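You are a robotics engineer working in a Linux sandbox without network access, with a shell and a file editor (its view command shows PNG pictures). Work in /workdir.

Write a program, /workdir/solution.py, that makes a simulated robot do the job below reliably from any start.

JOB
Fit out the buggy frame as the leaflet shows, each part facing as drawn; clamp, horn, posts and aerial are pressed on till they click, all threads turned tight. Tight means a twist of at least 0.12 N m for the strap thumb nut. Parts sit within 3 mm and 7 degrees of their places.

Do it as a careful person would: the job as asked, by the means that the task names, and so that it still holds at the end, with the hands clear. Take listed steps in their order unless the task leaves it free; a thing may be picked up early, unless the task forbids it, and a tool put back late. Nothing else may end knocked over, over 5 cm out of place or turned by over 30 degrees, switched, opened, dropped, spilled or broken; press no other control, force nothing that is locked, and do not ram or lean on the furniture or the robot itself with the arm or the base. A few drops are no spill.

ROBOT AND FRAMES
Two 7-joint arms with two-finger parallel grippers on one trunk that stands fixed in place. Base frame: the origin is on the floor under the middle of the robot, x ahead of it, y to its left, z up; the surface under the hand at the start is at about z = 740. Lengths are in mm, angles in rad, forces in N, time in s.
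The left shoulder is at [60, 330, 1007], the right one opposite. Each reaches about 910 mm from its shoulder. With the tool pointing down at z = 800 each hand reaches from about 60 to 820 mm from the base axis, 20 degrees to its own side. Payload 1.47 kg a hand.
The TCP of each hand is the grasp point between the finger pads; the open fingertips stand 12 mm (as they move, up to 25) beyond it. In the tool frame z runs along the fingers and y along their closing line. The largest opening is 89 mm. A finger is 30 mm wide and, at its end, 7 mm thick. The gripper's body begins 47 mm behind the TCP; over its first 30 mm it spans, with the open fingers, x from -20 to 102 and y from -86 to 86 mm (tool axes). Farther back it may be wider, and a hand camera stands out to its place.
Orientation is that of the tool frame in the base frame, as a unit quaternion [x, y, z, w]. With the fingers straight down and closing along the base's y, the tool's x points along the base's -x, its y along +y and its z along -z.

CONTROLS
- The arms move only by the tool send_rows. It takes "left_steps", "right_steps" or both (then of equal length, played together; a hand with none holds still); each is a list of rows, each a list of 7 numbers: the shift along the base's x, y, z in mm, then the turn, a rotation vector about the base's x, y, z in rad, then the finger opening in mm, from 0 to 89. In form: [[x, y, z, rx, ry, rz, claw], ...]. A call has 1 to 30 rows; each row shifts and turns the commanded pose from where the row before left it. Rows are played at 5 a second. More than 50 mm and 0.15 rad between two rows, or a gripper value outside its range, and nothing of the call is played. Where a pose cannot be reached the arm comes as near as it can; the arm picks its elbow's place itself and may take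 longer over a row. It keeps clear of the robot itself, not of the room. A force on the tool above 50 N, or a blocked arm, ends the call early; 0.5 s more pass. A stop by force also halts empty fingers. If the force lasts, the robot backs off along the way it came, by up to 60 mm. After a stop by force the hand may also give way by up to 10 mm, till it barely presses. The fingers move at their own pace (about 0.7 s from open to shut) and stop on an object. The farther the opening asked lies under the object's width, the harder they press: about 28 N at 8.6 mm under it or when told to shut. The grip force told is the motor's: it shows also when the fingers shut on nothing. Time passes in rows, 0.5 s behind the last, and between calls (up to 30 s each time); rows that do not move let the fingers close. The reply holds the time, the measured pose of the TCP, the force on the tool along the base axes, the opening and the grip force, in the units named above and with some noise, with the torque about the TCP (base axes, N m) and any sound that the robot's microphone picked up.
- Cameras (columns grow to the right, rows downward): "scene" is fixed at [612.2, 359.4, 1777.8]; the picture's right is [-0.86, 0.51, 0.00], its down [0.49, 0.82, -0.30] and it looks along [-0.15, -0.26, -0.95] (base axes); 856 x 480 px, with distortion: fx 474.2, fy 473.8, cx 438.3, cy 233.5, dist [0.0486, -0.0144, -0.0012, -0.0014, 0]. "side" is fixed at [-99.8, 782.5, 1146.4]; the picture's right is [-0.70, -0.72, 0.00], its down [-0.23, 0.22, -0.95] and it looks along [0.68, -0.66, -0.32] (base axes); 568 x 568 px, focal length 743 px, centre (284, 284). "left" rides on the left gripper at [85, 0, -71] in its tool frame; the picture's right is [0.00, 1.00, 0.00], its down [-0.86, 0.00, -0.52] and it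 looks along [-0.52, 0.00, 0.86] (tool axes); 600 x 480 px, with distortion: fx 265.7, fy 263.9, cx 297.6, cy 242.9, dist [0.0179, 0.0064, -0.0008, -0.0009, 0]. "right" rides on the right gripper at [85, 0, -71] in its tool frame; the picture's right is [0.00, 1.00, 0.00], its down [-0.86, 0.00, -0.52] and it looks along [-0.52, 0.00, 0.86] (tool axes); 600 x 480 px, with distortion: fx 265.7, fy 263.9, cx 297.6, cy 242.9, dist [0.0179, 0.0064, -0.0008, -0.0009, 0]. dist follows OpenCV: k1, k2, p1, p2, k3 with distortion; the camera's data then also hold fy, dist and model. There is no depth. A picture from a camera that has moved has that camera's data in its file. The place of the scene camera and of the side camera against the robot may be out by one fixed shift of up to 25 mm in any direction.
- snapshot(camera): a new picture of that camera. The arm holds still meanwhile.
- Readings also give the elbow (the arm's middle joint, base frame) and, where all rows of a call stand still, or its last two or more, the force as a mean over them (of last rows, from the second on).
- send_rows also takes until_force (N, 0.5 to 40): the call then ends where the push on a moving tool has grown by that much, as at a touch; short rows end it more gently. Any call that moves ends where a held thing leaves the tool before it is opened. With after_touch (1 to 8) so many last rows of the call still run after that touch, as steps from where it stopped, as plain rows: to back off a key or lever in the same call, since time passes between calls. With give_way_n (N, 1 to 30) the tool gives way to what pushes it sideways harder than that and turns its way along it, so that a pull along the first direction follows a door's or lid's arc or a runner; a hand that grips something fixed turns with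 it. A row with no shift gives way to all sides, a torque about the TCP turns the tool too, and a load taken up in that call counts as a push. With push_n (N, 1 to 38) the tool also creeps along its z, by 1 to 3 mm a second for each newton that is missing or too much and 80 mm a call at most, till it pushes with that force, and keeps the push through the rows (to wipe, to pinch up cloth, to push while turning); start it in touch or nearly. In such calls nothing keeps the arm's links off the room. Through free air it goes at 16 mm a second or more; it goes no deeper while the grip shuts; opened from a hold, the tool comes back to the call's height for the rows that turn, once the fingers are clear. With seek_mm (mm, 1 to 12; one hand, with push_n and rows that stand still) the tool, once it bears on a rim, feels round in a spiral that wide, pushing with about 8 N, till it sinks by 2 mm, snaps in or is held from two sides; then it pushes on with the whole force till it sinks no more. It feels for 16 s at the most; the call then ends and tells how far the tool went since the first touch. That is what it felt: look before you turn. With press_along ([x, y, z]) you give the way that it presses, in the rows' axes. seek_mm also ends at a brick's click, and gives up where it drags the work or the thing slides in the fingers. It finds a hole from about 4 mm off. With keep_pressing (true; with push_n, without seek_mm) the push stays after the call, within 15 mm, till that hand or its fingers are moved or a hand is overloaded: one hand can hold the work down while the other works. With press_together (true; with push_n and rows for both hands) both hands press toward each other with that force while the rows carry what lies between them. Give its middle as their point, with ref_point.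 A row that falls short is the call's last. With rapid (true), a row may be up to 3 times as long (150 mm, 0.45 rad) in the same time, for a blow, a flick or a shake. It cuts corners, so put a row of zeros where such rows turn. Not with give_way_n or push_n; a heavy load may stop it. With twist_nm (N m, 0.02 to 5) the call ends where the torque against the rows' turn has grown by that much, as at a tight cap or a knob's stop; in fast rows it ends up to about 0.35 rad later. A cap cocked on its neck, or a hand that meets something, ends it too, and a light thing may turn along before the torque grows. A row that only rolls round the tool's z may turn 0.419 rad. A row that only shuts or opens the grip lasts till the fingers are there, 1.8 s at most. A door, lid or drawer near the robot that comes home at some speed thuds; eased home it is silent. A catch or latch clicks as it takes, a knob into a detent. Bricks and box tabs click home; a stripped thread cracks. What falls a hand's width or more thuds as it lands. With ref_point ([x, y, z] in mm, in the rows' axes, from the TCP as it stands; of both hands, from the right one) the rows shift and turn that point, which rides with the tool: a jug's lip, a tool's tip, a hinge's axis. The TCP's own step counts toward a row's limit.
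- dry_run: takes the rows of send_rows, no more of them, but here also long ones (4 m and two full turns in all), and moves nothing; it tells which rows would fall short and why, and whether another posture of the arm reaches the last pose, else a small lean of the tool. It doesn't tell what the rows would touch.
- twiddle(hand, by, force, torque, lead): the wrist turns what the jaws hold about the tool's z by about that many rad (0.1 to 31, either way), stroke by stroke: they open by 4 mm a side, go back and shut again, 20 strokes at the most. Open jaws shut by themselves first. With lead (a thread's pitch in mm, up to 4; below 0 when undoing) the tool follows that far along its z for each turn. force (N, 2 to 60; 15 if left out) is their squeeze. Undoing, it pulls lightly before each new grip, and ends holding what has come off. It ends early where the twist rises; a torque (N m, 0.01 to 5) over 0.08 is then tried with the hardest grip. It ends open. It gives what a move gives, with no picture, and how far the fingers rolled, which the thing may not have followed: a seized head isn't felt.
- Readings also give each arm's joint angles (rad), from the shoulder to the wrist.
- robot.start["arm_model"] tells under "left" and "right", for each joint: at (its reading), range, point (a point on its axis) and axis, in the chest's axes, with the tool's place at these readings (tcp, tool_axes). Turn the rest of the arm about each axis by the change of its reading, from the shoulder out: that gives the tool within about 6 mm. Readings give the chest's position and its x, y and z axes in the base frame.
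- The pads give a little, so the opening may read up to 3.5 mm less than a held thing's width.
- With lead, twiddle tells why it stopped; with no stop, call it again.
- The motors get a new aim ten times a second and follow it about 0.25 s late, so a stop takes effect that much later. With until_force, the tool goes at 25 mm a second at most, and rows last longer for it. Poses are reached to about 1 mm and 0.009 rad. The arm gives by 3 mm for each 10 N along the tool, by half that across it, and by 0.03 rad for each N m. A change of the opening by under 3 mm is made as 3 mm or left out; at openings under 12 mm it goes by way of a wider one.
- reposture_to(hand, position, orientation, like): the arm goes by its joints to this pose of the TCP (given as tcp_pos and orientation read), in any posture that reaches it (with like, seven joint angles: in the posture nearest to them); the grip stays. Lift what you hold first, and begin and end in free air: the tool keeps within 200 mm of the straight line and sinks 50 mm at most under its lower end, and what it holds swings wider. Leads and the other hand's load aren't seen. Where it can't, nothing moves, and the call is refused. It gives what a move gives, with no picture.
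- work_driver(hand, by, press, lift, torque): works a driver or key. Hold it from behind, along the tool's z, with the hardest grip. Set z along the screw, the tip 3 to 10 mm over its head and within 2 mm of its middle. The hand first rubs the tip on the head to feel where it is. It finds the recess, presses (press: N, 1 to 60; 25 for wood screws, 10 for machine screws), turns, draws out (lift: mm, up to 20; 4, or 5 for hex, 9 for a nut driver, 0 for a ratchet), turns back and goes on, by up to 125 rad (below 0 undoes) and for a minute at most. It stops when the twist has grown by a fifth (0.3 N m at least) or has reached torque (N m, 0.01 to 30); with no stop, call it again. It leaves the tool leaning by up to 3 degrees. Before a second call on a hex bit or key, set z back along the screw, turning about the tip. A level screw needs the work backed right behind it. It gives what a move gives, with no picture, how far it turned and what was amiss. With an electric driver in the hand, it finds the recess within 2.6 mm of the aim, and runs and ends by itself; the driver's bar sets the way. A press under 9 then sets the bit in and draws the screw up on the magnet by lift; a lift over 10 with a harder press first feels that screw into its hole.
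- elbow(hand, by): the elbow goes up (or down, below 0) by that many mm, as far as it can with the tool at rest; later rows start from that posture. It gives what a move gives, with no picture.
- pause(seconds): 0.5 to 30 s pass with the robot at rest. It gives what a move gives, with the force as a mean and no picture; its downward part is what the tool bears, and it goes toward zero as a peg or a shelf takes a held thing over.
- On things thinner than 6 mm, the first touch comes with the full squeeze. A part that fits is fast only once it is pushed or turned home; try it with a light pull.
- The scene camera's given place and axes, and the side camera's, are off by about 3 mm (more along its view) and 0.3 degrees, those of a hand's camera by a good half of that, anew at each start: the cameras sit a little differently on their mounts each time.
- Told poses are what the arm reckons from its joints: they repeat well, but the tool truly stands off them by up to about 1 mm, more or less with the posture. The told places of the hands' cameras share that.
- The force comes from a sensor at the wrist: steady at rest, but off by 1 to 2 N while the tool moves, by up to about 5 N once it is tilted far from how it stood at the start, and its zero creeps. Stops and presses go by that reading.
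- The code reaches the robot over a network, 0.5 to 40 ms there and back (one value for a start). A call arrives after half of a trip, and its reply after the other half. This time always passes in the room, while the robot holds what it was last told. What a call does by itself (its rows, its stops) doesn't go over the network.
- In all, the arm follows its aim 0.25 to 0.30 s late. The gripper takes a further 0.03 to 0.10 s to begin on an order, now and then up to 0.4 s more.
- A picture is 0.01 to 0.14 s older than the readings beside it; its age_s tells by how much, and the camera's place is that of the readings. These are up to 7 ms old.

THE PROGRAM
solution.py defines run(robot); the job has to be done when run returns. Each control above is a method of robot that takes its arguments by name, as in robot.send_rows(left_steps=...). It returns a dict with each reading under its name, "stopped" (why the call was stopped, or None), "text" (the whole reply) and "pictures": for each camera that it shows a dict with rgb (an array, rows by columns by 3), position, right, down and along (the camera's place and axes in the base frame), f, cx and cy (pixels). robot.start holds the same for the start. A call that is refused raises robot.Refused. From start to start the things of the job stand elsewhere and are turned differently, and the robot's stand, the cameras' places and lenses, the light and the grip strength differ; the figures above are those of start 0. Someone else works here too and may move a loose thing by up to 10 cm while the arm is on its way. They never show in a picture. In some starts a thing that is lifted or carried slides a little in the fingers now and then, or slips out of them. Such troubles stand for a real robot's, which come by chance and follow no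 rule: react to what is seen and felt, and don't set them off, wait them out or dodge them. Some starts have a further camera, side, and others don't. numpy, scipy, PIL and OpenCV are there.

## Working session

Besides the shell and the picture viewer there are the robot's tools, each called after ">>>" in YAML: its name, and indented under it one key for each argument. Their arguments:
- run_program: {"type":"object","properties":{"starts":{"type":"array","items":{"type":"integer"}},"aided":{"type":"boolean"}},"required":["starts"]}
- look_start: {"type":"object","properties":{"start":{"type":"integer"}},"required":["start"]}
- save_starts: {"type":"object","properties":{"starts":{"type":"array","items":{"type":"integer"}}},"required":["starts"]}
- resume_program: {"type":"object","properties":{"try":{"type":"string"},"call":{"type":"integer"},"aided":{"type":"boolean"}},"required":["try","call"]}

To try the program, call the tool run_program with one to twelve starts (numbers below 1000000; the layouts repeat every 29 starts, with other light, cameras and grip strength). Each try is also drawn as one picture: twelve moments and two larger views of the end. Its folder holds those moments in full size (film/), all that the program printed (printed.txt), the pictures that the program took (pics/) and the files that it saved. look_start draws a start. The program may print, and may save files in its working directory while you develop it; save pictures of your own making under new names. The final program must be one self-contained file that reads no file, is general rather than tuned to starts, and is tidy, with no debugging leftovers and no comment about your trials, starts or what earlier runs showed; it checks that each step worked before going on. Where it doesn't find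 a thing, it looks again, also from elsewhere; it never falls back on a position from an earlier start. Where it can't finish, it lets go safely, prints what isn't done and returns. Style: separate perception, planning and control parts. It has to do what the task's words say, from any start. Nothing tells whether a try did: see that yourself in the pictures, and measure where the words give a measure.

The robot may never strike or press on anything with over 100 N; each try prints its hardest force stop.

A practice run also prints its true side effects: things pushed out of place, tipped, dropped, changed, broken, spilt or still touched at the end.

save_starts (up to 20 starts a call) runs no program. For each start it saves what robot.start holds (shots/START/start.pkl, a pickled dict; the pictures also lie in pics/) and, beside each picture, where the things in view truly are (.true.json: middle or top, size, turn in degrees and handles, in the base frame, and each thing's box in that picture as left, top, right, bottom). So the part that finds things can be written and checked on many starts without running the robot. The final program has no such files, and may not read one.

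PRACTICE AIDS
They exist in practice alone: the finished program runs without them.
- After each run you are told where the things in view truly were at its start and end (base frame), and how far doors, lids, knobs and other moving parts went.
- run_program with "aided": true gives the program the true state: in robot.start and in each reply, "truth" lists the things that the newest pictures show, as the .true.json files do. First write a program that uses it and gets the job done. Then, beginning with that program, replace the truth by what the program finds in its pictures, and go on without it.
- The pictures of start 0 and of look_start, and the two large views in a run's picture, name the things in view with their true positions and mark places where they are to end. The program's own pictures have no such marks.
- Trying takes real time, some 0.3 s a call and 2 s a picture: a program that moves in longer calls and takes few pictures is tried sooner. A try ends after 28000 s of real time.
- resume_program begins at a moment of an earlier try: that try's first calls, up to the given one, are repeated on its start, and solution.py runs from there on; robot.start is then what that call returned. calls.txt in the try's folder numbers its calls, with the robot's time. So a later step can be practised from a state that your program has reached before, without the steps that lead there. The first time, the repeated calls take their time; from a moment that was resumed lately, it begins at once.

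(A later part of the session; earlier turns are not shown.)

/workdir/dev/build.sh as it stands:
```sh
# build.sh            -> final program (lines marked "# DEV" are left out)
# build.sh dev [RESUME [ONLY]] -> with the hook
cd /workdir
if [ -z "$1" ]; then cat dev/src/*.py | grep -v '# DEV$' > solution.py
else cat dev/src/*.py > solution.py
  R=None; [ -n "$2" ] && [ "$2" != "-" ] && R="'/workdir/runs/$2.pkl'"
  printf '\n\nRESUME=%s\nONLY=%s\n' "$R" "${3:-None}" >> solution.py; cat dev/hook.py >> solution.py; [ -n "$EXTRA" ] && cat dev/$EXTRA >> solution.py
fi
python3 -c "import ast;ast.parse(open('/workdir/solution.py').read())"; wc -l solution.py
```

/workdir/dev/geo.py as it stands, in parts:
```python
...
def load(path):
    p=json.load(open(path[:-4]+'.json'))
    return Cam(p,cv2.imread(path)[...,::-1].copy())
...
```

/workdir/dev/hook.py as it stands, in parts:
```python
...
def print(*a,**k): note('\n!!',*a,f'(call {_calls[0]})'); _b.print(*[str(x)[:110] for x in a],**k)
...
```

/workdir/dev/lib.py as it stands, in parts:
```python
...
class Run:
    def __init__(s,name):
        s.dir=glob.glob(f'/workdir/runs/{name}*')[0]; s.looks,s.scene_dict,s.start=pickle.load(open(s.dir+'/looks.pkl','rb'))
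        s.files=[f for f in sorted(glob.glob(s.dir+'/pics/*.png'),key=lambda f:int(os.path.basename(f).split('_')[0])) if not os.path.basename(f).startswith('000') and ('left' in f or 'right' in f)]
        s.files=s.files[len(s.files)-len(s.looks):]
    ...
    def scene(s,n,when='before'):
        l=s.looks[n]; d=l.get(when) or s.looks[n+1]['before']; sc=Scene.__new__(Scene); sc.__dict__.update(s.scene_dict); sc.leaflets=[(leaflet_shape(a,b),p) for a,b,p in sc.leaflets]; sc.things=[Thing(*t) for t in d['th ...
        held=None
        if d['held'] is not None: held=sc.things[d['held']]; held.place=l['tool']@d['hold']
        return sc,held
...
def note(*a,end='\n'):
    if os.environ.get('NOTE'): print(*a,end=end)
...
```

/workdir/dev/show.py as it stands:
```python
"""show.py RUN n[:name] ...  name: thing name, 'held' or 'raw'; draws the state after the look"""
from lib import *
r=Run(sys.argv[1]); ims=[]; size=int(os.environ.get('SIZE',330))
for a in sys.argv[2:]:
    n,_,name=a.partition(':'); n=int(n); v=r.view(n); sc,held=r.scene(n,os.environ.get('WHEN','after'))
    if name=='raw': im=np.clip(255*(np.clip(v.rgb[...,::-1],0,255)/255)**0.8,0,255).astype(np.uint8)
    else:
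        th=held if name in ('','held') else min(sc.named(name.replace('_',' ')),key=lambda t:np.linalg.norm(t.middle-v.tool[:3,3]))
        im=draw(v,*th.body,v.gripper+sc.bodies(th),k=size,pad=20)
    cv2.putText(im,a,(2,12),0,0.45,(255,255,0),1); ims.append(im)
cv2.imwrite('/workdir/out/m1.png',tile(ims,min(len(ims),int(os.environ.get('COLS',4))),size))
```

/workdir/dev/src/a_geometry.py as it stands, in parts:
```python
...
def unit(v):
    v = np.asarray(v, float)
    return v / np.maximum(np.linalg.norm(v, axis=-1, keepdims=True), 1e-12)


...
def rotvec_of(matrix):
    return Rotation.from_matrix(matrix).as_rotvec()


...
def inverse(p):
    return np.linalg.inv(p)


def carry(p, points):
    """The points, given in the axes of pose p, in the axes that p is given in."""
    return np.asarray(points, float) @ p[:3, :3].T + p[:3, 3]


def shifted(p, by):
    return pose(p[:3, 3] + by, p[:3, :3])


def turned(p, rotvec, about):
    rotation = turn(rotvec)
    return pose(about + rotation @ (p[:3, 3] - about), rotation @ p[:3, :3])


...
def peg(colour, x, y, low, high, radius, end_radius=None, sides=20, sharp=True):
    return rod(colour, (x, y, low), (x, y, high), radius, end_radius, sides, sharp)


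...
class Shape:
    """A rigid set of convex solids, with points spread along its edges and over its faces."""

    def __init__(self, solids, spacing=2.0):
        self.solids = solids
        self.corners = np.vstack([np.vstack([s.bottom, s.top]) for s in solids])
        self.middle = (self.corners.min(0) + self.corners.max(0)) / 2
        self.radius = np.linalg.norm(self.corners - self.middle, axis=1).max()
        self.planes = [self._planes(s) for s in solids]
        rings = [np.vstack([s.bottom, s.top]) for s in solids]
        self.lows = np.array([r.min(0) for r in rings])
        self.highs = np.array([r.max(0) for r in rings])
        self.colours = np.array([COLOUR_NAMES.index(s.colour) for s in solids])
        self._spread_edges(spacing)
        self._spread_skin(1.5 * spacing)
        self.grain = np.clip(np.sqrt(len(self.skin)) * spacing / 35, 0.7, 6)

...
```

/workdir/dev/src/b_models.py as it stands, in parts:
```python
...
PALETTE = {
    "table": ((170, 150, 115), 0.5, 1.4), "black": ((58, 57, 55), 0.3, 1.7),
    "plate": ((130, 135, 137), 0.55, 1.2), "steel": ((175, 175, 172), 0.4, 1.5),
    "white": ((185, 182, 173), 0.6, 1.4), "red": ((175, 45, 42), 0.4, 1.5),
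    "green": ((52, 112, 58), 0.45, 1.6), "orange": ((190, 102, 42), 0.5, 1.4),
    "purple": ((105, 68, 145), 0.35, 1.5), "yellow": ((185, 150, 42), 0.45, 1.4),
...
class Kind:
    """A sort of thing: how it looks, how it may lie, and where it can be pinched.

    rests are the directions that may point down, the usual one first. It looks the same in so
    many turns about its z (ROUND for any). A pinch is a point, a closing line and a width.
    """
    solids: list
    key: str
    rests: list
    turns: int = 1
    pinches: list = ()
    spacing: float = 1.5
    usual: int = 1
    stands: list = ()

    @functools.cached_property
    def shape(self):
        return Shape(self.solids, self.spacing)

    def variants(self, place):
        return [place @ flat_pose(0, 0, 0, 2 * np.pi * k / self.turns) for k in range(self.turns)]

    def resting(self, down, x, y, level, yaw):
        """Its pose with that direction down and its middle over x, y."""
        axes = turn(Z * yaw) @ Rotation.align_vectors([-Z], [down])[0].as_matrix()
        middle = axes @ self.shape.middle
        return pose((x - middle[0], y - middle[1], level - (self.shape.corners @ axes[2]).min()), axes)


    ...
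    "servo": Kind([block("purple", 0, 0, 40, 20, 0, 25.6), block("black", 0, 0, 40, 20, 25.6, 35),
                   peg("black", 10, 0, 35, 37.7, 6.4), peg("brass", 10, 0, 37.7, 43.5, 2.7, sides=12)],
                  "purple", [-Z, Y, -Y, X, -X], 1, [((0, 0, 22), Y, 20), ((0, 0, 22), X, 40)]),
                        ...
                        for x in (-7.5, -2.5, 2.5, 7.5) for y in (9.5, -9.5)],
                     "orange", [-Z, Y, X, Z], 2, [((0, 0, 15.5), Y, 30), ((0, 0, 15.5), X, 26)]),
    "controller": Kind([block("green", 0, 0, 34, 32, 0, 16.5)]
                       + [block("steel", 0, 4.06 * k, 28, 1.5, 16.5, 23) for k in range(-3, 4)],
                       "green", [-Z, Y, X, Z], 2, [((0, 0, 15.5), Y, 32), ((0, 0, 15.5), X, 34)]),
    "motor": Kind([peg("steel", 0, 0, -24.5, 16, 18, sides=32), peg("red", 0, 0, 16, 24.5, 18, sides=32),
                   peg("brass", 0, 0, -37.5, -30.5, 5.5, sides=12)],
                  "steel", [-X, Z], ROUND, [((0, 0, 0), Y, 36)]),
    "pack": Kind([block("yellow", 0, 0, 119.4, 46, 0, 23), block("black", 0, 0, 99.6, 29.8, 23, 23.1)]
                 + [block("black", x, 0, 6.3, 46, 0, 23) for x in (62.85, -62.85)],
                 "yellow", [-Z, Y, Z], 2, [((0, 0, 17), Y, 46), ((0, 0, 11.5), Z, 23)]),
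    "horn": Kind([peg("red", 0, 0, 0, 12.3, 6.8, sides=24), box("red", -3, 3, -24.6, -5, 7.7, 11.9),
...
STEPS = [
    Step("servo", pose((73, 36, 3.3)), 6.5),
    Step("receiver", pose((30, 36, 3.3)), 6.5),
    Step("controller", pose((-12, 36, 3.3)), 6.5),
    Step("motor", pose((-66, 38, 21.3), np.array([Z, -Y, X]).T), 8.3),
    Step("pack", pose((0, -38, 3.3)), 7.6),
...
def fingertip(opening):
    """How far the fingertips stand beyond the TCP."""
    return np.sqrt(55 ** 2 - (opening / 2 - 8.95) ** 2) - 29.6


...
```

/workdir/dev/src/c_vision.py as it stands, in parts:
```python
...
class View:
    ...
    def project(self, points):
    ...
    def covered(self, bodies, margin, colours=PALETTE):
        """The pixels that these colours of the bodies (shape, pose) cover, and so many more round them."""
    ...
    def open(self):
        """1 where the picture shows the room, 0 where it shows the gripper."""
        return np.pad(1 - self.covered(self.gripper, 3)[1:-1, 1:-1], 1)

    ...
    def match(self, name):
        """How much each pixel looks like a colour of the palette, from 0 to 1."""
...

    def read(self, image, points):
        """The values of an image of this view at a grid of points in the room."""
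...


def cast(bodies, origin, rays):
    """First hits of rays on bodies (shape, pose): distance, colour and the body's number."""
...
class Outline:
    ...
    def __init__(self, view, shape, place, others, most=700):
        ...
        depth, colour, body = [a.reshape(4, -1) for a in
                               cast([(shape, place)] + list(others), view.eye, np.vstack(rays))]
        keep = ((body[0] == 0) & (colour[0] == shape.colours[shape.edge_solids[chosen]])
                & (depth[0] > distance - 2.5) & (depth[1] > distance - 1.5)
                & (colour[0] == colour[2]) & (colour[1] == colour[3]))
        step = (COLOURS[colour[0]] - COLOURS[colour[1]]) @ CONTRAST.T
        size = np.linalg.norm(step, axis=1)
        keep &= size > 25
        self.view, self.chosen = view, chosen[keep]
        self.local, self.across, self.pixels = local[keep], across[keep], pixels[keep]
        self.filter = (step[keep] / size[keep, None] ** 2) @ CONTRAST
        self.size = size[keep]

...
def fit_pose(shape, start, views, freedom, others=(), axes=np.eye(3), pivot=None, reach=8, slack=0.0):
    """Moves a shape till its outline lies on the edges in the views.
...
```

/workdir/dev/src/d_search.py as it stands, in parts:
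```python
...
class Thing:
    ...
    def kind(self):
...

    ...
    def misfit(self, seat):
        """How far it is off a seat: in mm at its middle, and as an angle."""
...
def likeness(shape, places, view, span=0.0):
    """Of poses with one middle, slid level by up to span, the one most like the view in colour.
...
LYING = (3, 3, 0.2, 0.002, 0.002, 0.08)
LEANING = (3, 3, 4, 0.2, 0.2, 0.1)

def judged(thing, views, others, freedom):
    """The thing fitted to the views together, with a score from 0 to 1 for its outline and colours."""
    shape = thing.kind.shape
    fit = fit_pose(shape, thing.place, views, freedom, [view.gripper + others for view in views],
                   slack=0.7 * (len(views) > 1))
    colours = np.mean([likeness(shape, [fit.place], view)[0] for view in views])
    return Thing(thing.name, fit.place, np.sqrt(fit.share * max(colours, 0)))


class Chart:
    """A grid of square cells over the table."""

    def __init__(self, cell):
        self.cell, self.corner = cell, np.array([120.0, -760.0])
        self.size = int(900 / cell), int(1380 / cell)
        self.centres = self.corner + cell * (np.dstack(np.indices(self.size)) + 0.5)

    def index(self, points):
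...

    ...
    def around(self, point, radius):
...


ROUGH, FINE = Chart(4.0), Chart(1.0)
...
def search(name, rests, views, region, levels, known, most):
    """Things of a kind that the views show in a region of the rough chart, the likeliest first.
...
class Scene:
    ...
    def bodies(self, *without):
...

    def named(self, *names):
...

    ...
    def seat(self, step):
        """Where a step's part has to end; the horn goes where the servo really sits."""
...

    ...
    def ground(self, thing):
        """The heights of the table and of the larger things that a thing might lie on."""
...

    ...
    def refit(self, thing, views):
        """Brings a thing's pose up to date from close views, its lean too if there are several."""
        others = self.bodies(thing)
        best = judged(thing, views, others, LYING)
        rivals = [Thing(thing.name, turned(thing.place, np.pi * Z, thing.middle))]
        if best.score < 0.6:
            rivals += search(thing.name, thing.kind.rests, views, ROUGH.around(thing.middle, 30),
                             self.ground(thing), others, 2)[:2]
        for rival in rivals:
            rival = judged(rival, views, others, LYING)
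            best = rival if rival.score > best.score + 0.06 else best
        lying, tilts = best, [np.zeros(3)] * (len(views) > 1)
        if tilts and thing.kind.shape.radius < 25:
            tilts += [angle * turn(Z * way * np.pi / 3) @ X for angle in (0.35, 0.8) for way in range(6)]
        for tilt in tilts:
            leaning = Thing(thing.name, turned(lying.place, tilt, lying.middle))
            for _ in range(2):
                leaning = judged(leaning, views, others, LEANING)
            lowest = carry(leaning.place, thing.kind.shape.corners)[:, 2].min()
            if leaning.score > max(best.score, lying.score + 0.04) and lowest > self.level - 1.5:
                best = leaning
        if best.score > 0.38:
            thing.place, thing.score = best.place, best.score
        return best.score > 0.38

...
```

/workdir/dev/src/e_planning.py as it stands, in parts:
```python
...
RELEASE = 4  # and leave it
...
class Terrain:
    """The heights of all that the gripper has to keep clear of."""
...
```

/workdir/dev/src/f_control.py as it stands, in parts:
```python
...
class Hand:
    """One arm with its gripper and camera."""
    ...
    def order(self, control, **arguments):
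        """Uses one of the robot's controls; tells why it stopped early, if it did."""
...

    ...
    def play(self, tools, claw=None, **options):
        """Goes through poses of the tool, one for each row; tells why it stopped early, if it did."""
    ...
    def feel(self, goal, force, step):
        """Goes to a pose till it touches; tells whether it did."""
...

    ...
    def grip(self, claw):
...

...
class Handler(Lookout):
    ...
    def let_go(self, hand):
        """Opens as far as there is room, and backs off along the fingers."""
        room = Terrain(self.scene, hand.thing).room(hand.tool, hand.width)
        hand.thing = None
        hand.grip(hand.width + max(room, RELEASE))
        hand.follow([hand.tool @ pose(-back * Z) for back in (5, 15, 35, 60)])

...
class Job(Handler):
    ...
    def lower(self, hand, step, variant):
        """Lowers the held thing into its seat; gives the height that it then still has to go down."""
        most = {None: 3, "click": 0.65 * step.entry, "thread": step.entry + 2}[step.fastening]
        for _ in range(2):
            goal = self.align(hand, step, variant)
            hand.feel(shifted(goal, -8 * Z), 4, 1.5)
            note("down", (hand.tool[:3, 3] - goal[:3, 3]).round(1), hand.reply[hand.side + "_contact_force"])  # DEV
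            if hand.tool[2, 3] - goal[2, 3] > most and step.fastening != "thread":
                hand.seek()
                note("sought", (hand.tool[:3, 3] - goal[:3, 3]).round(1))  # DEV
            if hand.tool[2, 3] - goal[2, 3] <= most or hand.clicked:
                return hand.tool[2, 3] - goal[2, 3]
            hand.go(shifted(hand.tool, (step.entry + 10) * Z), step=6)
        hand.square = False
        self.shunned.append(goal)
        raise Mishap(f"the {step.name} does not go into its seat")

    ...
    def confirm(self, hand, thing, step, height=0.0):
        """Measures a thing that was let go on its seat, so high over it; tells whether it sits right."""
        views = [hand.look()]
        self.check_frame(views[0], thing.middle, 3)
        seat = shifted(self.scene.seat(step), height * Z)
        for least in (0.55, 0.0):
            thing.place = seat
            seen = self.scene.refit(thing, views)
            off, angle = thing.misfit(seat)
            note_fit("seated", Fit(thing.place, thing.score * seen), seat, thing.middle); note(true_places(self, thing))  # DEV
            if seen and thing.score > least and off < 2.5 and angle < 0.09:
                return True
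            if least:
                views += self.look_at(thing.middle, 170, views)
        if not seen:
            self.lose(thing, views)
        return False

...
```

```bash
cd /workdir; export OMP_NUM_THREADS=1; SIZE=400 COLS=4 python3 dev/show.py 027_start100 28:motor 31:held 34:motor 35:motor 36:motor 42:motor 16:servo 17:servo; cp out/m1.png out/m2.png;  SIZE=400 COLS=4 python3 dev/show.py 027_start101 16:raw 23:servo 25:servo 75:held; python3 -c "
import cv2,numpy as np
cv2.imwrite('/workdir/out/m1.png',np.vstack([cv2.imread('/workdir/out/m2.png'),cv2.imread('/workdir/out/m1.png')]))"
```

```text
(no output)
```

View /workdir/out/m1.png

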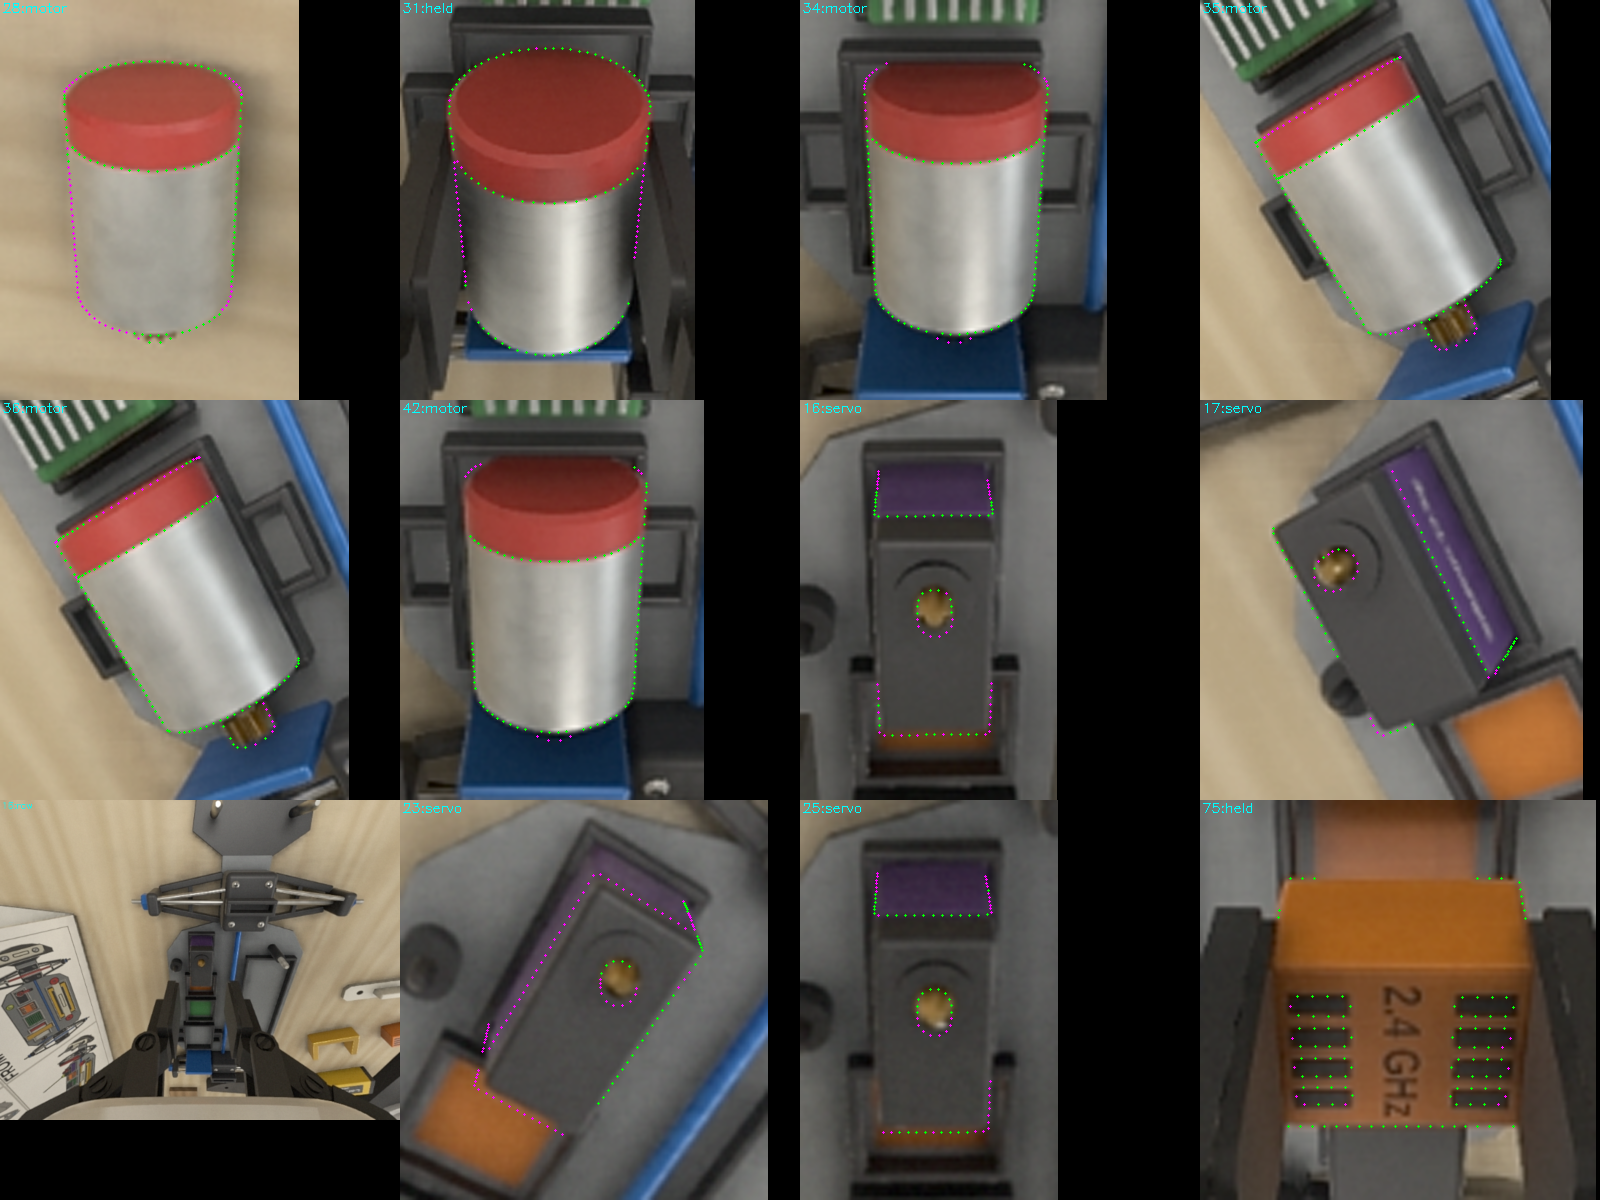

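```bash
cd /workdir; cat > dev/t_motor.py <<'EOF'
import pickle,sys,glob,numpy as np
for r in sys.argv[1:]:
    looks,_,_=pickle.load(open(glob.glob(f'/workdir/runs/{r}')[0]+'/looks.pkl','rb')); last=None; out=[]
    for i,l in enumerate(looks):
        T={t['name']:t for t in l['truth'] or []}
        if 'buggy motor' in T and 'speed controller' in T and 'steering servo' in T:
            m,c,s=(np.array(T[k]['centre']) for k in ('buggy motor','speed controller','steering servo'))
            if np.linalg.norm(m-c)>70 or m[2]>764: continue
            fr=[t for t in l['before']['things'] if t[0]=='frame'][0][1]
            d=(m-c)@fr[:3,:3]
            row=(T['buggy motor']['tilt'],round(d[1]-2))
            if last is None or row[0]!=last[0]: out.append(f"#{i} tilt {row[0]} lat {d[1]-2:.1f} ax {d[0]+60.5:.1f}")
            last=row
    print(r,'; '.join(out))
EOF
python3 dev/t_motor.py 027_start100 027_start101 016_start0 019_start0 020_start0 022_start0; python3 - <<'EOF'
import json,glob
for s in range(29):
    T=[t for f in glob.glob(f'/workdir/shots/{s}/pics/000_*.true.json') for t in json.load(open(f))['things'] if t['name']=='buggy motor']
    print(s,(T[0]['tilt'],T[0]['centre'][2]) if T else None,end='; ')
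print(T[0])
EOF
```

```text
027_start100 #34 tilt 11 lat -2.7 ax 1.5
0 (0, 758.0); 1 (0, 758.0); 2 (0, 758.0); 3 (0, 758.0); 4 (11, 763.0); 5 (0, 758.0); 6 (14, 760.0); 7 (0, 758.0); 8 (0, 758.0); 9 (0, 758.0); 10 (125, 758.0); 11 (10, 761.0); 12 (0, 758.0); 13 (0, 758.0); 14 (0, 758.0); 15 (0, 758.0); 16 (0, 758.0); 17 (0, 758.0); 18 (0, 758.0); 19 (0, 758.0); 20 (0, 758.0); 21 (0, 758.0); 22 (0, 758.0); 23 (0, 758.0); 24 (0, 758.0); 25 (0, 758.0); 26 (9, 762.0); 27 (0, 758.0); 28 (0, 758.0); {'name': 'buggy motor', 'centre': [718.0, 223.0, 758.0], 'size': [63.0, 36.0, 36.0], 'yaw': 142.0, 'tilt': 0, 'foot_top_z': [740.0, 776.0], 'box': [64, 343, 97, 380]}Traceback (most recent call last):
  File "/workdir/dev/t_motor.py", line 9, in <module>
    fr=[t for t in l['before']['things'] if t[0]=='frame'][0][1]
       ~~~~~~~~~~~~~~~~~~~~~~~~~~~~~~~~~~~~~~~~~~~~~~~~~~~^^^
IndexError: list index out of range
```

```bash
cd /workdir; python3 - <<'EOF'
p='/workdir/dev/src/c_vision.py'; s=open(p).read()
s=s.replace('''        self.view, self.chosen = view, chosen[keep]
        self.local, self.across, self.pixels = local[keep], across[keep], pixels[keep]
''','''        inset = shape.rounding * np.maximum(2 * (outward * bulge).sum(1) / (bulge * bulge).sum(1) - 1, 0)
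        points -= inset[:, None] * outward
        self.view, self.across = view, across[keep]
        self.local, self.pixels = carry(inverse(place), points[keep]), view.project(points[keep])
''')
open(p,'w').write(s)
p='/workdir/dev/src/a_geometry.py'; s=open(p).read()
s=s.replace('''    def __init__(self, solids, spacing=2.0):
        self.solids = solids
''','''    def __init__(self, solids, spacing=2.0, rounding=0.0):
        self.solids, self.rounding = solids, rounding  # the radius of its edges
''')
open(p,'w').write(s)
EOF
grep -n "\.chosen" dev/src/*.py dev/lib.py; cat > dev/t_round.py <<'EOF'
from lib import *
import collections
data=collections.defaultdict(list)
for name in sys.argv[1:]:
    r=Run(name); prev=None
    for n,l in enumerate(r.looks):
        h=l['before']['held']
        if h is not None:
            if prev is None: hold0=l['before']['hold']
            sc,held=r.scene(n,'before'); held.place=l['tool']@hold0
            data[held.name].append((r.view(n),held,sc,hold0))
        prev=h
    for k,v in data.items():
        for j,(view,held,sc,hold0) in enumerate(v):
            if sc is None: continue
            res=[]
            for rr in (0,0.6,1.2,1.8):
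                held.kind.shape.rounding=rr
                pads=(fingertip(view.opening)-6)*Z; pivot=carry(inverse(hold0),pads); o=[view.gripper+sc.bodies(held)]
                row=[]
                for fr,reach in (((1.5,0.6,0.15,0.012,0.05,0.015),10),((4,0.6,4,0.02,0.2,0.02),24)):
                    f=fit_pose(held.kind.shape,held.place,[view],fr,o,view.tool[:3,:3],pivot,reach)
                    d=carry(inverse(view.tool)@f.place,held.kind.shape.middle)-carry(hold0,held.kind.shape.middle)
                    row+=[f.share,d[0],d[2]]
                res.append(row)
            v[j]=(np.array(res),None,None,None)
for k,v in data.items():
    a=np.array([x[0] for x in v]); print(f'{k:11s}',len(a),' | '.join(f'{m[0]:.2f} {m[1]:4.1f}; {m[3]:.2f} {m[4]:4.1f} {m[5]:4.1f}' for m in a.mean(0)))
EOF
export OMP_NUM_THREADS=1 OPENBLAS_NUM_THREADS=1; ulimit -v 1800000; timeout 560 python3 dev/t_round.py 027_start100 027_start101
```

```text
servo       12 0.60 -0.1; 0.61  0.3 -0.4 | 0.59  0.1; 0.59  0.3 -0.4 | 0.57  0.2; 0.60  1.1 -1.1 | 0.57  0.7; 0.61  1.6 -1.7
receiver    7 0.70 -0.6; 0.79 -2.0  1.5 | 0.65 -0.4; 0.71 -1.4  1.2 | 0.62 -0.3; 0.63 -0.8  0.5 | 0.56 -0.4; 0.56  0.0 -0.5
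controller  6 0.72 -0.0; 0.71  0.0  0.7 | 0.75  0.2; 0.73  0.6  0.2 | 0.72  0.4; 0.75  1.1 -0.4 | 0.66  0.8; 0.72  1.7 -0.7
motor       11 0.57 -0.2; 0.71 -0.9  0.8 | 0.71 -0.2; 0.72 -0.5  0.3 | 0.70 -0.2; 0.71 -0.1 -0.2 | 0.59 -0.6; 0.69  0.7 -1.1
pack        6 0.77  0.1; 0.81 -0.0  0.3 | 0.84  0.0; 0.84  0.0 -0.0 | 0.73  0.0; 0.76  0.3 -0.8 | 0.63 -0.1; 0.72  0.5 -1.6
horn        10 0.60 -0.5; 0.66  0.4 -1.1 | 0.58 -0.3; 0.61  1.6 -2.3 | 0.48 -0.3; 0.59  2.8 -3.4 | 0.47 -0.4; 0.52  2.8 -3.7
clamp       10 0.70  0.8; 0.68  0.6 -0.5 | 0.69  1.2; 0.68  1.0 -0.9 | 0.77  1.6; 0.69  1.5 -1.1 | 0.75  1.3; 0.72  1.7 -1.6
buffer      7 0.76  0.4; 0.76  0.4  0.1 | 0.76  0.5; 0.76  0.6 -0.2 | 0.72  0.6; 0.71  0.9 -0.9 | 0.61  0.7; 0.71  1.2 -1.4
strap       7 0.89  0.2; 0.89  0.2 -0.3 | 0.88  0.2; 0.88  0.2 -0.7 | 0.84  0.3; 0.85  0.2 -1.2 | 0.74  0.1; 0.83  0.1 -1.7
brace       6 0.78 -0.2; 0.78 -0.1 -0.2 | 0.73 -0.0; 0.77  0.3 -0.8 | 0.68  0.1; 0.73  0.4 -0.9 | 0.66  0.4; 0.72  0.5 -1.4
nut         14 0.90 -0.1; 0.90 -0.4  0.3 | 0.88 -0.0; 0.89  0.7 -0.8 | 0.81 -0.0; 0.82  1.6 -1.8 | 0.54 -0.4; 0.81  2.4 -2.7
tall stay   6 0.97  0.1; 0.94  0.8 -0.7 | 0.97  0.1; 0.93  1.1 -0.9 | 0.97  0.1; 0.94  1.2 -1.1 | 0.95  0.1; 0.94  1.4 -1.2
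short stay  8 0.98  0.0; 0.94  0.6 -0.9 | 0.98  0.1; 0.94  0.8 -1.2 | 0.97  0.1; 0.93  1.1 -1.4 | 0.95  0.2; 0.94  1.5 -1.5
post        16 0.86 -0.3; 0.87 -0.7  0.3 | 0.87 -0.3; 0.87 -1.0  0.6 | 0.85 -0.3; 0.86 -1.2  0.8 | 0.80 -0.3; 0.84 -1.2  0.8
aerial      9 0.67  1.7; 0.66  2.2  1.3 | 0.67  2.7; 0.66  2.8  1.1 | 0.64  3.2; 0.66  3.2  1.4 | 0.64  3.6; 0.65  3.6  1.6
```

```bash
cd /workdir; python3 - <<'EOF'
p='/workdir/dev/src/c_vision.py'; s=open(p).read()
s=s.replace('''        inset = shape.rounding * np.maximum(2 * (outward * bulge).sum(1) / (bulge * bulge).sum(1) - 1, 0)
''','''        rounding = shape.rounding * ((shape.highs - shape.lows).min(1) > 5)[shape.edge_solids[chosen]]
        inset = rounding * np.maximum(2 * (outward * bulge).sum(1) / (bulge * bulge).sum(1) - 1, 0)
''')
open(p,'w').write(s)
p='/workdir/dev/src/a_geometry.py'; s=open(p).read()
s=s.replace("# the radius of its edges","# the radius that the edges of its thicker solids have")
open(p,'w').write(s)
EOF
sed -i 's/^            data\[held.name\].append/            if held.name in os.environ.get("K",held.name): data[held.name].append/' dev/t_round.py
export OMP_NUM_THREADS=1 OPENBLAS_NUM_THREADS=1; ulimit -v 1800000; K="receiver controller pack servo" timeout 560 python3 dev/t_round.py 027_start100 027_start101; SIZE=400 COLS=4 python3 dev/show.py 027_start100 19:held 18:receiver 22:receiver 13:held
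```

```text
servo       12 0.60 -0.1; 0.61  0.3 -0.4 | 0.59  0.1; 0.59  0.3 -0.4 | 0.57  0.2; 0.60  1.1 -1.1 | 0.57  0.7; 0.61  1.6 -1.7
receiver    7 0.70 -0.6; 0.79 -2.0  1.5 | 0.80 -0.5; 0.86 -1.4  1.0 | 0.84 -0.5; 0.84 -0.7  0.2 | 0.85 -0.6; 0.82 -0.0 -0.5
controller  6 0.72 -0.0; 0.71  0.0  0.7 | 0.74  0.2; 0.72  0.3  0.6 | 0.72  0.3; 0.71  0.5  0.5 | 0.73  0.5; 0.69  1.0  0.8
pack        6 0.77  0.1; 0.81 -0.0  0.3 | 0.85  0.0; 0.85  0.0 -0.1 | 0.86  0.1; 0.86  0.1 -0.4 | 0.78  0.1; 0.80  0.2 -0.6
```

View /workdir/out/m1.png

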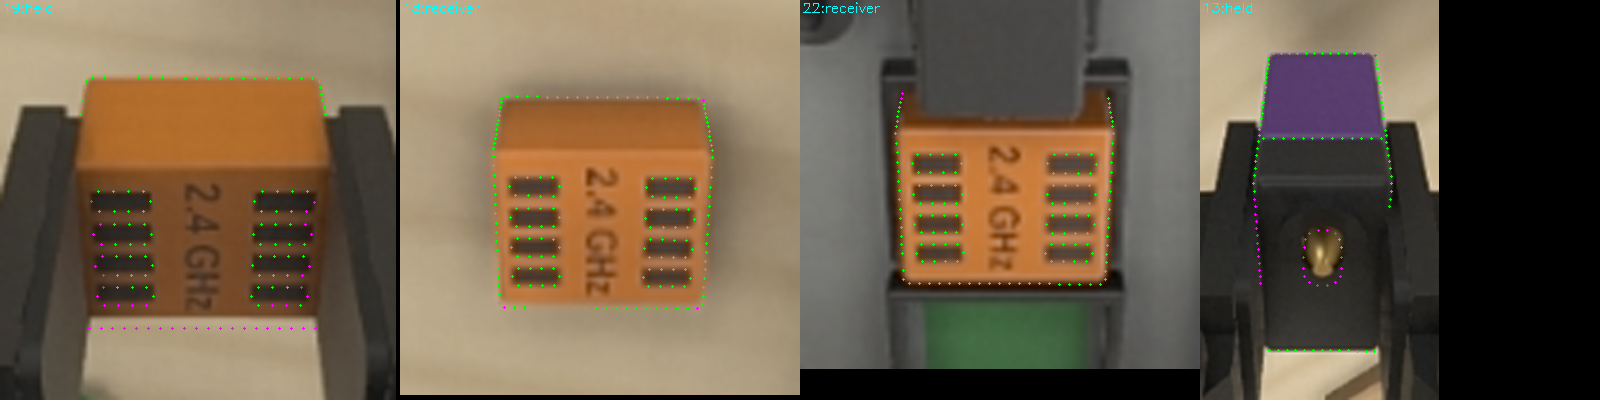

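```bash
cd /workdir; python3 - <<'EOF'
p='/workdir/dev/src/b_models.py'; s=open(p).read()
s=s.replace('''    stands: list = ()

''','''    stands: list = ()
    rounding: float = 0.0

''').replace("return Shape(self.solids, self.spacing)","return Shape(self.solids, self.spacing, self.rounding)")
s=s.replace('''peg("black", 10, 0, 35, 37.7, 6.4), peg("brass", 10, 0, 37.7, 43.5, 2.7, sides=12)],''','''peg("black", 10, 0, 35, 37.7, 6.4), peg("brass", 10, 0, 37.7, 40.7, 2.5, sides=12),
                   peg("brass", 10, 0, 40.7, 43.3, 2.5, 1, sides=12)],''')
s=s.replace("((0, 0, 15.5), X, 26)]),","((0, 0, 15.5), X, 26)], rounding=1.3),")
s=s.replace("((0, 0, 15.5), X, 34)]),","((0, 0, 15.5), X, 34)], rounding=0.4),")
s=s.replace("[((0, 0, 0), Y, 36)]),","[((0, 0, 0), Y, 36)], rounding=0.9),")
s=s.replace("((0, 0, 11.5), Z, 23)]),","((0, 0, 11.5), Z, 23)], rounding=0.8),")
open(p,'w').write(s)
p='/workdir/dev/src/d_search.py'; s=open(p).read()
old=s[s.index('def judged('):s.index('class Chart:')]
new='''def preference(views, first, second, others):
    """How clearly the views show the first bodies rather than the second ones, from -1 to 1."""
    votes = [np.zeros(1)]
    for view in views:
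        mask = view.covered(first + second, 0) * view.open
        stride = int(np.sqrt(mask.sum() / 3000)) + 1
        mask = mask[::stride, ::stride] > 0
        if mask.any():
            rays, colours = view.rays(stride * np.argwhere(mask)[:, ::-1]), np.zeros((2, *mask.shape), int)
            for image, bodies in zip(colours, (first, second)):
                image[mask] = cast(bodies + others, view.eye, rays)[1]
            differ = cv2.morphologyEx(np.uint8(colours[0] != colours[1]), cv2.MORPH_OPEN, np.ones((2, 2))) > 0
            matches = np.take_along_axis(np.array([view.match(name)[::stride, ::stride] for name in PALETTE]),
                                         colours, 0)
            votes.append((matches[0] - matches[1])[differ])
    votes = np.hstack(votes)
    return votes.sum() / (np.abs(votes).sum() + 0.03 * len(votes) + 5)


def judged(thing, views, others, freedom, expected=False):
    """The thing fitted to the views together, with a score from 0 to 1 for its outline and colours.

    If it is expected there, like colours round it do not count against it.
    """
    shape = thing.kind.shape
    fit = fit_pose(shape, thing.place, views, freedom, [view.gripper + others for view in views],
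                   slack=0.7 * (len(views) > 1))
    colours = np.mean([likeness(shape, [fit.place], view)[0] for view in views])
    if expected and colours < 0.7:
        colours = max(colours, 0.7 * preference(views, [(shape, fit.place)], [], others))
    return Thing(thing.name, fit.place, np.sqrt(fit.share * max(colours, 0)))


'''
s=s.replace(old,new)
old=s[s.index('        best = judged(thing, views, others, LYING)\n'):s.index('        lying, tilts = best')]
new='''        best = judged(thing, views, others, LYING, True)
        rivals = [Thing(thing.name, turned(best.place, np.pi * axis, best.middle))
                  for axis in (Z, best.place[:3, 0])[:1 + (best.place[2, 2] < -0.9)]]
        if best.score < 0.5:
            rivals += search(thing.name, thing.kind.rests, views, ROUGH.around(thing.middle, 30),
                             self.ground(thing), others, 2)[:2]
        for rival in rivals:
            rival = judged(rival, views, others, LYING, True)
            lead = rival.score - best.score
            if lead > -0.15 and 2 * lead + preference(views, [rival.body], [best.body], others) > 0.3:
                best = rival
'''
s=s.replace(old,new)
s=s.replace("leaning = judged(leaning, views, others, LEANING)","leaning = judged(leaning, views, others, LEANING, True)")
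open(p,'w').write(s)
p='/workdir/dev/src/f_control.py'; s=open(p).read()
s=s.replace('''        """Opens as far as there is room, and backs off along the fingers."""
        room = Terrain(self.scene, hand.thing).room(hand.tool, hand.width)
        hand.thing = None
        hand.grip(hand.width + max(room, RELEASE))
''','''        """Opens a little till the thing is at rest, then as far as there is room, and backs off."""
        room = Terrain(self.scene, hand.thing).room(hand.tool, hand.width)
        hand.thing = None
        hand.play([hand.tool] * 6, hand.width + 3)
        if room > RELEASE:
            hand.grip(hand.width + room)
''')
s=s.replace('''                note("sought", (hand.tool[:3, 3] - goal[:3, 3]).round(1))  # DEV
''','''                note("sought", (hand.tool[:3, 3] - goal[:3, 3]).round(1))  # DEV
                if step.name == "motor":  # it is round, so that its pocket does not centre it
                    across = self.scene.seat(step)[:3, 1]
                    hand.feel(shifted(hand.tool, across * (across @ (goal - hand.tool)[:3, 3]) + 0.3 * Z), 4, 1.5)
''')
s=s.replace("if seen and thing.score > least and off < 2.5 and angle < 0.09:","if seen and thing.score > least and off < 2.2 and angle < 0.09:").replace("for least in (0.55, 0.0):","for least in (0.5, 0.0):")
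open(p,'w').write(s)
EOF
cat > dev/x_press.py <<'EOF'

_n=[0]
def _press(self):
    _n[0]+=1
    lean=[0,0.17,0.3][(_n[0]-1)%3]; t0=self.tool.copy(); out=unit((t0[:3,3]-self.arm.shoulder)*(1,1,0)); unloaded=self.load
    step=-3*(Z+lean*out); side=np.cross(Z,out)
    note('press lean',lean)
    for k in range(14):
        st=self.order('send_rows',**{self.side+'_steps':[[*step,0,0,0,self.claw]]+[[0,0,0,0,0,0,self.claw]]*1})
        d=self.tool[:3,3]-t0[:3,3]; f=np.array(self.reply[self.side+'_contact_force'])
        note(' ',k,'d',np.round([d@out,d@side,d[2]],1),'f',np.round([f@out,f@side,f[2]],1),'rot',np.degrees(rotvec_of(self.tool[:3,:3]@t0[:3,:3].T)@side).round(1),'open',self.opening,self.reply.get('heard'),st)
        if self.load>41 or st or (self.clicked and k>7): break
    for j in range(2):
        self.order('send_rows',**{self.side+'_steps':[[*(-step*(k+1)/2),0,0,0,self.claw]]+[[0,0,0,0,0,0,self.claw]]*1})
        d=self.tool[:3,3]-t0[:3,3]; f=np.array(self.reply[self.side+'_contact_force'])
        note('  back d',np.round([d@out,d@side,d[2]],1),'f',np.round([f@out,f@side,f[2]],1))
    return self.clicked
Hand.press=_press
EOF
cat > dev/t_conf.py <<'EOF'
from lib import *
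for a in sys.argv[1:]:
    run,ns,name=a.split(':'); r=Run(run); ns=[int(n) for n in ns.split(',')]
    sc,_=r.scene(ns[0],'after'); step=[s for s in STEPS if s.name==name][0]; seat=sc.seat(step)
    th=min(sc.named(name),key=lambda t:np.linalg.norm(t.middle-seat[:3,3])) if sc.named(name) else Thing(name,seat)
    views=[r.view(n) for n in ns]; o=sc.bodies(th); t=time.time()
    p=preference(views,[(th.kind.shape,seat)],[],o); fl=turned(seat,np.pi*Z,carry(seat,th.kind.shape.middle))
    q=preference(views,[(th.kind.shape,fl)],[(th.kind.shape,seat)],o)
    th.place=seat; seen=sc.refit(th,views)
    print(a,f'present {p:.2f} flipped {q:.2f} seen {seen} score {th.score:.2f} misfit',np.round(th.misfit(seat),2),f'{time.time()-t:.1f}s')
EOF
export OMP_NUM_THREADS=1 OPENBLAS_NUM_THREADS=1; ulimit -v 1800000; python3 dev/t_conf.py 027_start101:16:servo 027_start101:16,17:servo 027_start101:29:servo 027_start101:41:servo 027_start100:16:servo 027_start100:22:receiver 027_start101:83:controller 027_start100:34:motor 027_start101:89:motor 027_start100:65:clamp 027_start100:72:buffer 027_start100:14:receiver 027_start100:22:controller 027_start100:22:motor; EXTRA=x_press.py bash dev/build.sh dev - '[7,9,14,15,16]'
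```

```text
027_start101:16:servo present 0.95 flipped -0.80 seen True score 0.59 misfit [0.48 0.01] 0.2s
027_start101:16,17:servo present 0.95 flipped -0.80 seen True score 0.57 misfit [0.52 0.  ] 0.6s
027_start101:29:servo present 0.94 flipped -0.81 seen True score 0.57 misfit [0.8  0.02] 0.2s
027_start101:41:servo present 0.95 flipped -0.82 seen True score 0.76 misfit [0.81 0.  ] 0.2s
027_start100:16:servo present 0.95 flipped -0.81 seen True score 0.68 misfit [0.18 0.  ] 0.2s
027_start100:22:receiver present 0.75 flipped 0.00 seen True score 0.78 misfit [0.36 0.01] 0.2s
027_start101:83:controller present 0.61 flipped 0.00 seen True score 0.52 misfit [0.61 0.  ] 0.3s
027_start100:34:motor present 0.91 flipped -0.93 seen True score 0.81 misfit [3.06 0.  ] 0.2s
027_start101:89:motor present 0.79 flipped -0.84 seen True score 0.73 misfit [2.18 0.  ] 0.2s
027_start100:65:clamp present 0.88 flipped 0.00 seen True score 0.60 misfit [0.13 0.  ] 0.2s
027_start100:72:buffer present 0.90 flipped -0.94 seen True score 0.78 misfit [0.36 0.  ] 0.2s
027_start100:14:receiver present 0.00 flipped 0.00 seen False score 0.80 misfit [0. 0.] 0.2s
027_start100:22:controller present -0.89 flipped 0.00 seen False score 0.73 misfit [0. 0.] 0.3s
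027_start100:22:motor present -0.90 flipped -0.54 seen False score 0.75 misfit [0. 0.] 0.2s
2184 solution.py
```

>>> run_program:
  starts: [101]
  aided: true

```text
start 101: the program ran to its end; ended at 249 s after 153 calls; force stops 0; side effects: none; picture: runs/028_start101/film.png
truly, at the start (base frame, mm): buggy motor middle [370.0, 343.0, 758.0], turned 178.0 degrees; speed controller middle [354.0, 289.0, 751.0], turned -6.0 degrees; receiver middle [242.0, 59.0, 749.0], turned -63.0 degrees; steering servo middle [318.0, -202.0, 762.0], turned 16.0 degrees; drive pack middle [287.0, 204.0, 751.0], turned 21.0 degrees; pack strap middle [243.0, -165.0, 749.0], turned -96.0 degrees; front buffer middle [439.0, 209.0, 749.0], turned -97.0 degrees; buffer brace middle [296.0, -18.0, 748.0], turned -78.0 degrees; short red damper stay middle [551.0, -250.0, 767.0], turned -91.0 degrees; tall blue damper stay middle [550.0, -306.0, 774.0], turned -91.0 degrees; motor clamp middle [320.0, 87.0, 748.0], turned -70.0 degrees; strap thumb nut middle [272.0, -307.0, 746.0], turned -9.0 degrees; body post middle [439.0, -247.0, 778.0], turned -91.0 degrees; strap thumb nut middle [303.0, -359.0, 746.0], turned 59.0 degrees; body post middle [438.0, -307.0, 778.0], turned -91.0 degrees; servo horn middle [711.0, -239.0, 746.0], turned -132.0 degrees
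truly, at the end (base frame, mm): buggy motor middle [370.0, 343.0, 758.0], turned 178.0 degrees; speed controller middle [354.0, 289.0, 751.0], turned -6.0 degrees; receiver middle [242.0, 59.0, 749.0], turned -63.0 degrees; steering servo middle [318.0, -202.0, 762.0], turned 16.0 degrees; drive pack middle [287.0, 204.0, 751.0], turned 21.0 degrees; pack strap middle [243.0, -165.0, 749.0], turned -96.0 degrees; front buffer middle [477.0, -185.0, 753.0], turned -90.0 degrees; buffer brace middle [477.0, -182.0, 770.0], turned -90.0 degrees; short red damper stay middle [550.0, -250.0, 767.0], turned -91.0 degrees; tall blue damper stay middle [550.0, -306.0, 774.0], turned -91.0 degrees; motor clamp middle [320.0, 87.0, 748.0], turned -70.0 degrees; strap thumb nut middle [272.0, -307.0, 746.0], turned -9.0 degrees; body post middle [505.0, -183.0, 797.0], turned 76.0 degrees; strap thumb nut middle [303.0, -359.0, 746.0], turned 59.0 degrees; body post middle [449.0, -182.0, 797.0], turned -123.0 degrees; servo horn middle [711.0, -239.0, 746.0], turned -132.0 degrees
All parts are fitted.
```

```bash
cd /workdir; grep -A16 "^press lean\|^down" runs/028_start101/log.txt | grep "^press\|^down\|^  \|^ease" | cut -c1-150; grep -B0 -A1 "back d" runs/028_start101/log.txt | grep frame | cut -c1-100
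```

```text
down [ 0.2 -0.   0.4] [0.2, -0.3, 0.4]
down [ 0.3 -0.6  1.2] [0.3, -0.2, 0.6]
down [ 0.3 -0.1  2.7] [0.4, -0.3, 0.2]
press lean 0
  0 d [ 0.2 -0.1 -0.1] f [-1.9 -0.3  6.1] rot 0.1 open 6.6 None None
  1 d [ 0.3 -0.1 -0.1] f [-3.3 -0.8 11.3] rot -0.1 open 6.6 None None
  2 d [ 0.5 -0.2 -0.2] f [-6.1 -1.  17.2] rot -0.1 open 6.6 None None
  3 d [ 1.1 -0.5 -0.7] f [-7.7 -1.2 22.3] rot -0.2 open 6.6 None None
  4 d [ 1.8 -1.3 -2.2] f [-9.7 -2.7 25.7] rot -0.1 open 6.6 snap None
  5 d [ 2.3 -1.3 -3.2] f [-9.3 -3.1 28.6] rot -0.5 open 6.6 None None
  6 d [ 2.8 -1.2 -3.3] f [-12.5  -2.8  34.4] rot -0.4 open 6.6 None None
  7 d [ 3.  -1.3 -3.6] f [-13.5  -2.3  39.3] rot -0.5 open 6.6 None None
  8 d [ 3.3 -1.3 -3.7] f [-15.3  -2.3  43.5] rot -0.5 open 6.6 None None
  back d [ 3.1 -1.4 -3.7] f [-2.9 -2.2 17.3]
  back d [-0.8  0.5 -1.4] f [-0.  -0.9 -3.4]
down [-0.1 -0.3  2.9] [0.2, 0.1, 0.4]
press lean 0.17
  0 d [ 0.2  0.  -0.1] f [-2.3 -0.2  6.6] rot 0.1 open 6.6 None None
  1 d [ 0.3  0.1 -0.2] f [-4.2 -0.7 12.8] rot 0.1 open 6.6 None None
  2 d [ 0.3  0.2 -0.3] f [-5.4 -1.5 18.2] rot -0.1 open 6.6 None None
  3 d [ 0.4  0.1 -0.4] f [-7.5 -0.1 24.5] rot -0.1 open 6.6 None None
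  4 d [ 0.1 -0.1 -1.8] f [-7.9 -1.4 27.6] rot -0.2 open 6.6 snap None
  5 d [ 0.2 -0.2 -2.9] f [-8.8 -0.9 30.6] rot -0.3 open 6.6 None None
  6 d [ 0.2 -0.2 -3. ] f [-10.3  -1.3  36.2] rot -0.4 open 6.6 None None
  7 d [ 0.4 -0.1 -3.3] f [-13.3  -1.4  42.6] rot -0.4 open 6.6 None None
  back d [ 0.2 -0.2 -3.2] f [-3.  -0.7 17.4]
  back d [-1.1  0.1 -1.6] f [ 0.2 -0.1 -3.1]
down [ 0.1 -0.3  4.4] [0.2, -0.4, 0.1]
ease 9.2 0.1 [545.8 -40.5 799.5]
ease 2.7 0.1 [544.7 -41.4 799.9]
press lean 0.3
  0 d [-0.2  0.  -0.1] f [2.6 1.6 4. ] rot -0.2 open 3.1 None None
  1 d [-0.2  0.1 -0.2] f [1.8 0.7 8.6] rot -0.3 open 3.1 None None
  2 d [-0.2  0.1 -0.4] f [ 0.3  1.5 13.4] rot -0.3 open 3.1 None None
  3 d [ 0.2  0.3 -1.2] f [ 0.6  1.4 16.9] rot -0.2 open 3.1 snap None
  4 d [ 0.1  0.4 -1.3] f [ 0.3  1.  21.4] rot -0.4 open 3.1 None None
  5 d [-0.   0.4 -1.3] f [ 0.5  1.  25.1] rot -0.5 open 3.1 None None
  6 d [-0.2  0.3 -2. ] f [-2.   0.9 30.2] rot -0.5 open 3.1 None None
  7 d [-0.1  0.4 -3.6] f [-0.7  0.8 31.5] rot -0.7 open 3.1 None None
  8 d [-0.1  0.5 -3.6] f [-1.6  0.3 36.2] rot -0.8 open 3.1 None None
  back d [-0.   0.4 -3.6] f [ 3.4  0.8 13.7]
  back d [-1.8 -1.9 -2.4] f [-0.4 -0.  -3.6]
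#26 frame 0.87/679 -2.0 0.7 0.0 | 0.0 -0.1 -0.1; TRUE [-1.1 -0.2  1.6] tilt 0/0 yaw 76.0/-90
#31 frame 0.86/734 -0.5 0.1 -0.1 | 0.0 -0.0 -0.0; TRUE [-0.8 -0.4  1.8] tilt 0/0 yaw -122.0/-90
#37 frame 0.75/752 -0.1 -3.3 -0.1 | -0.0 0.1 -0.6; 
```

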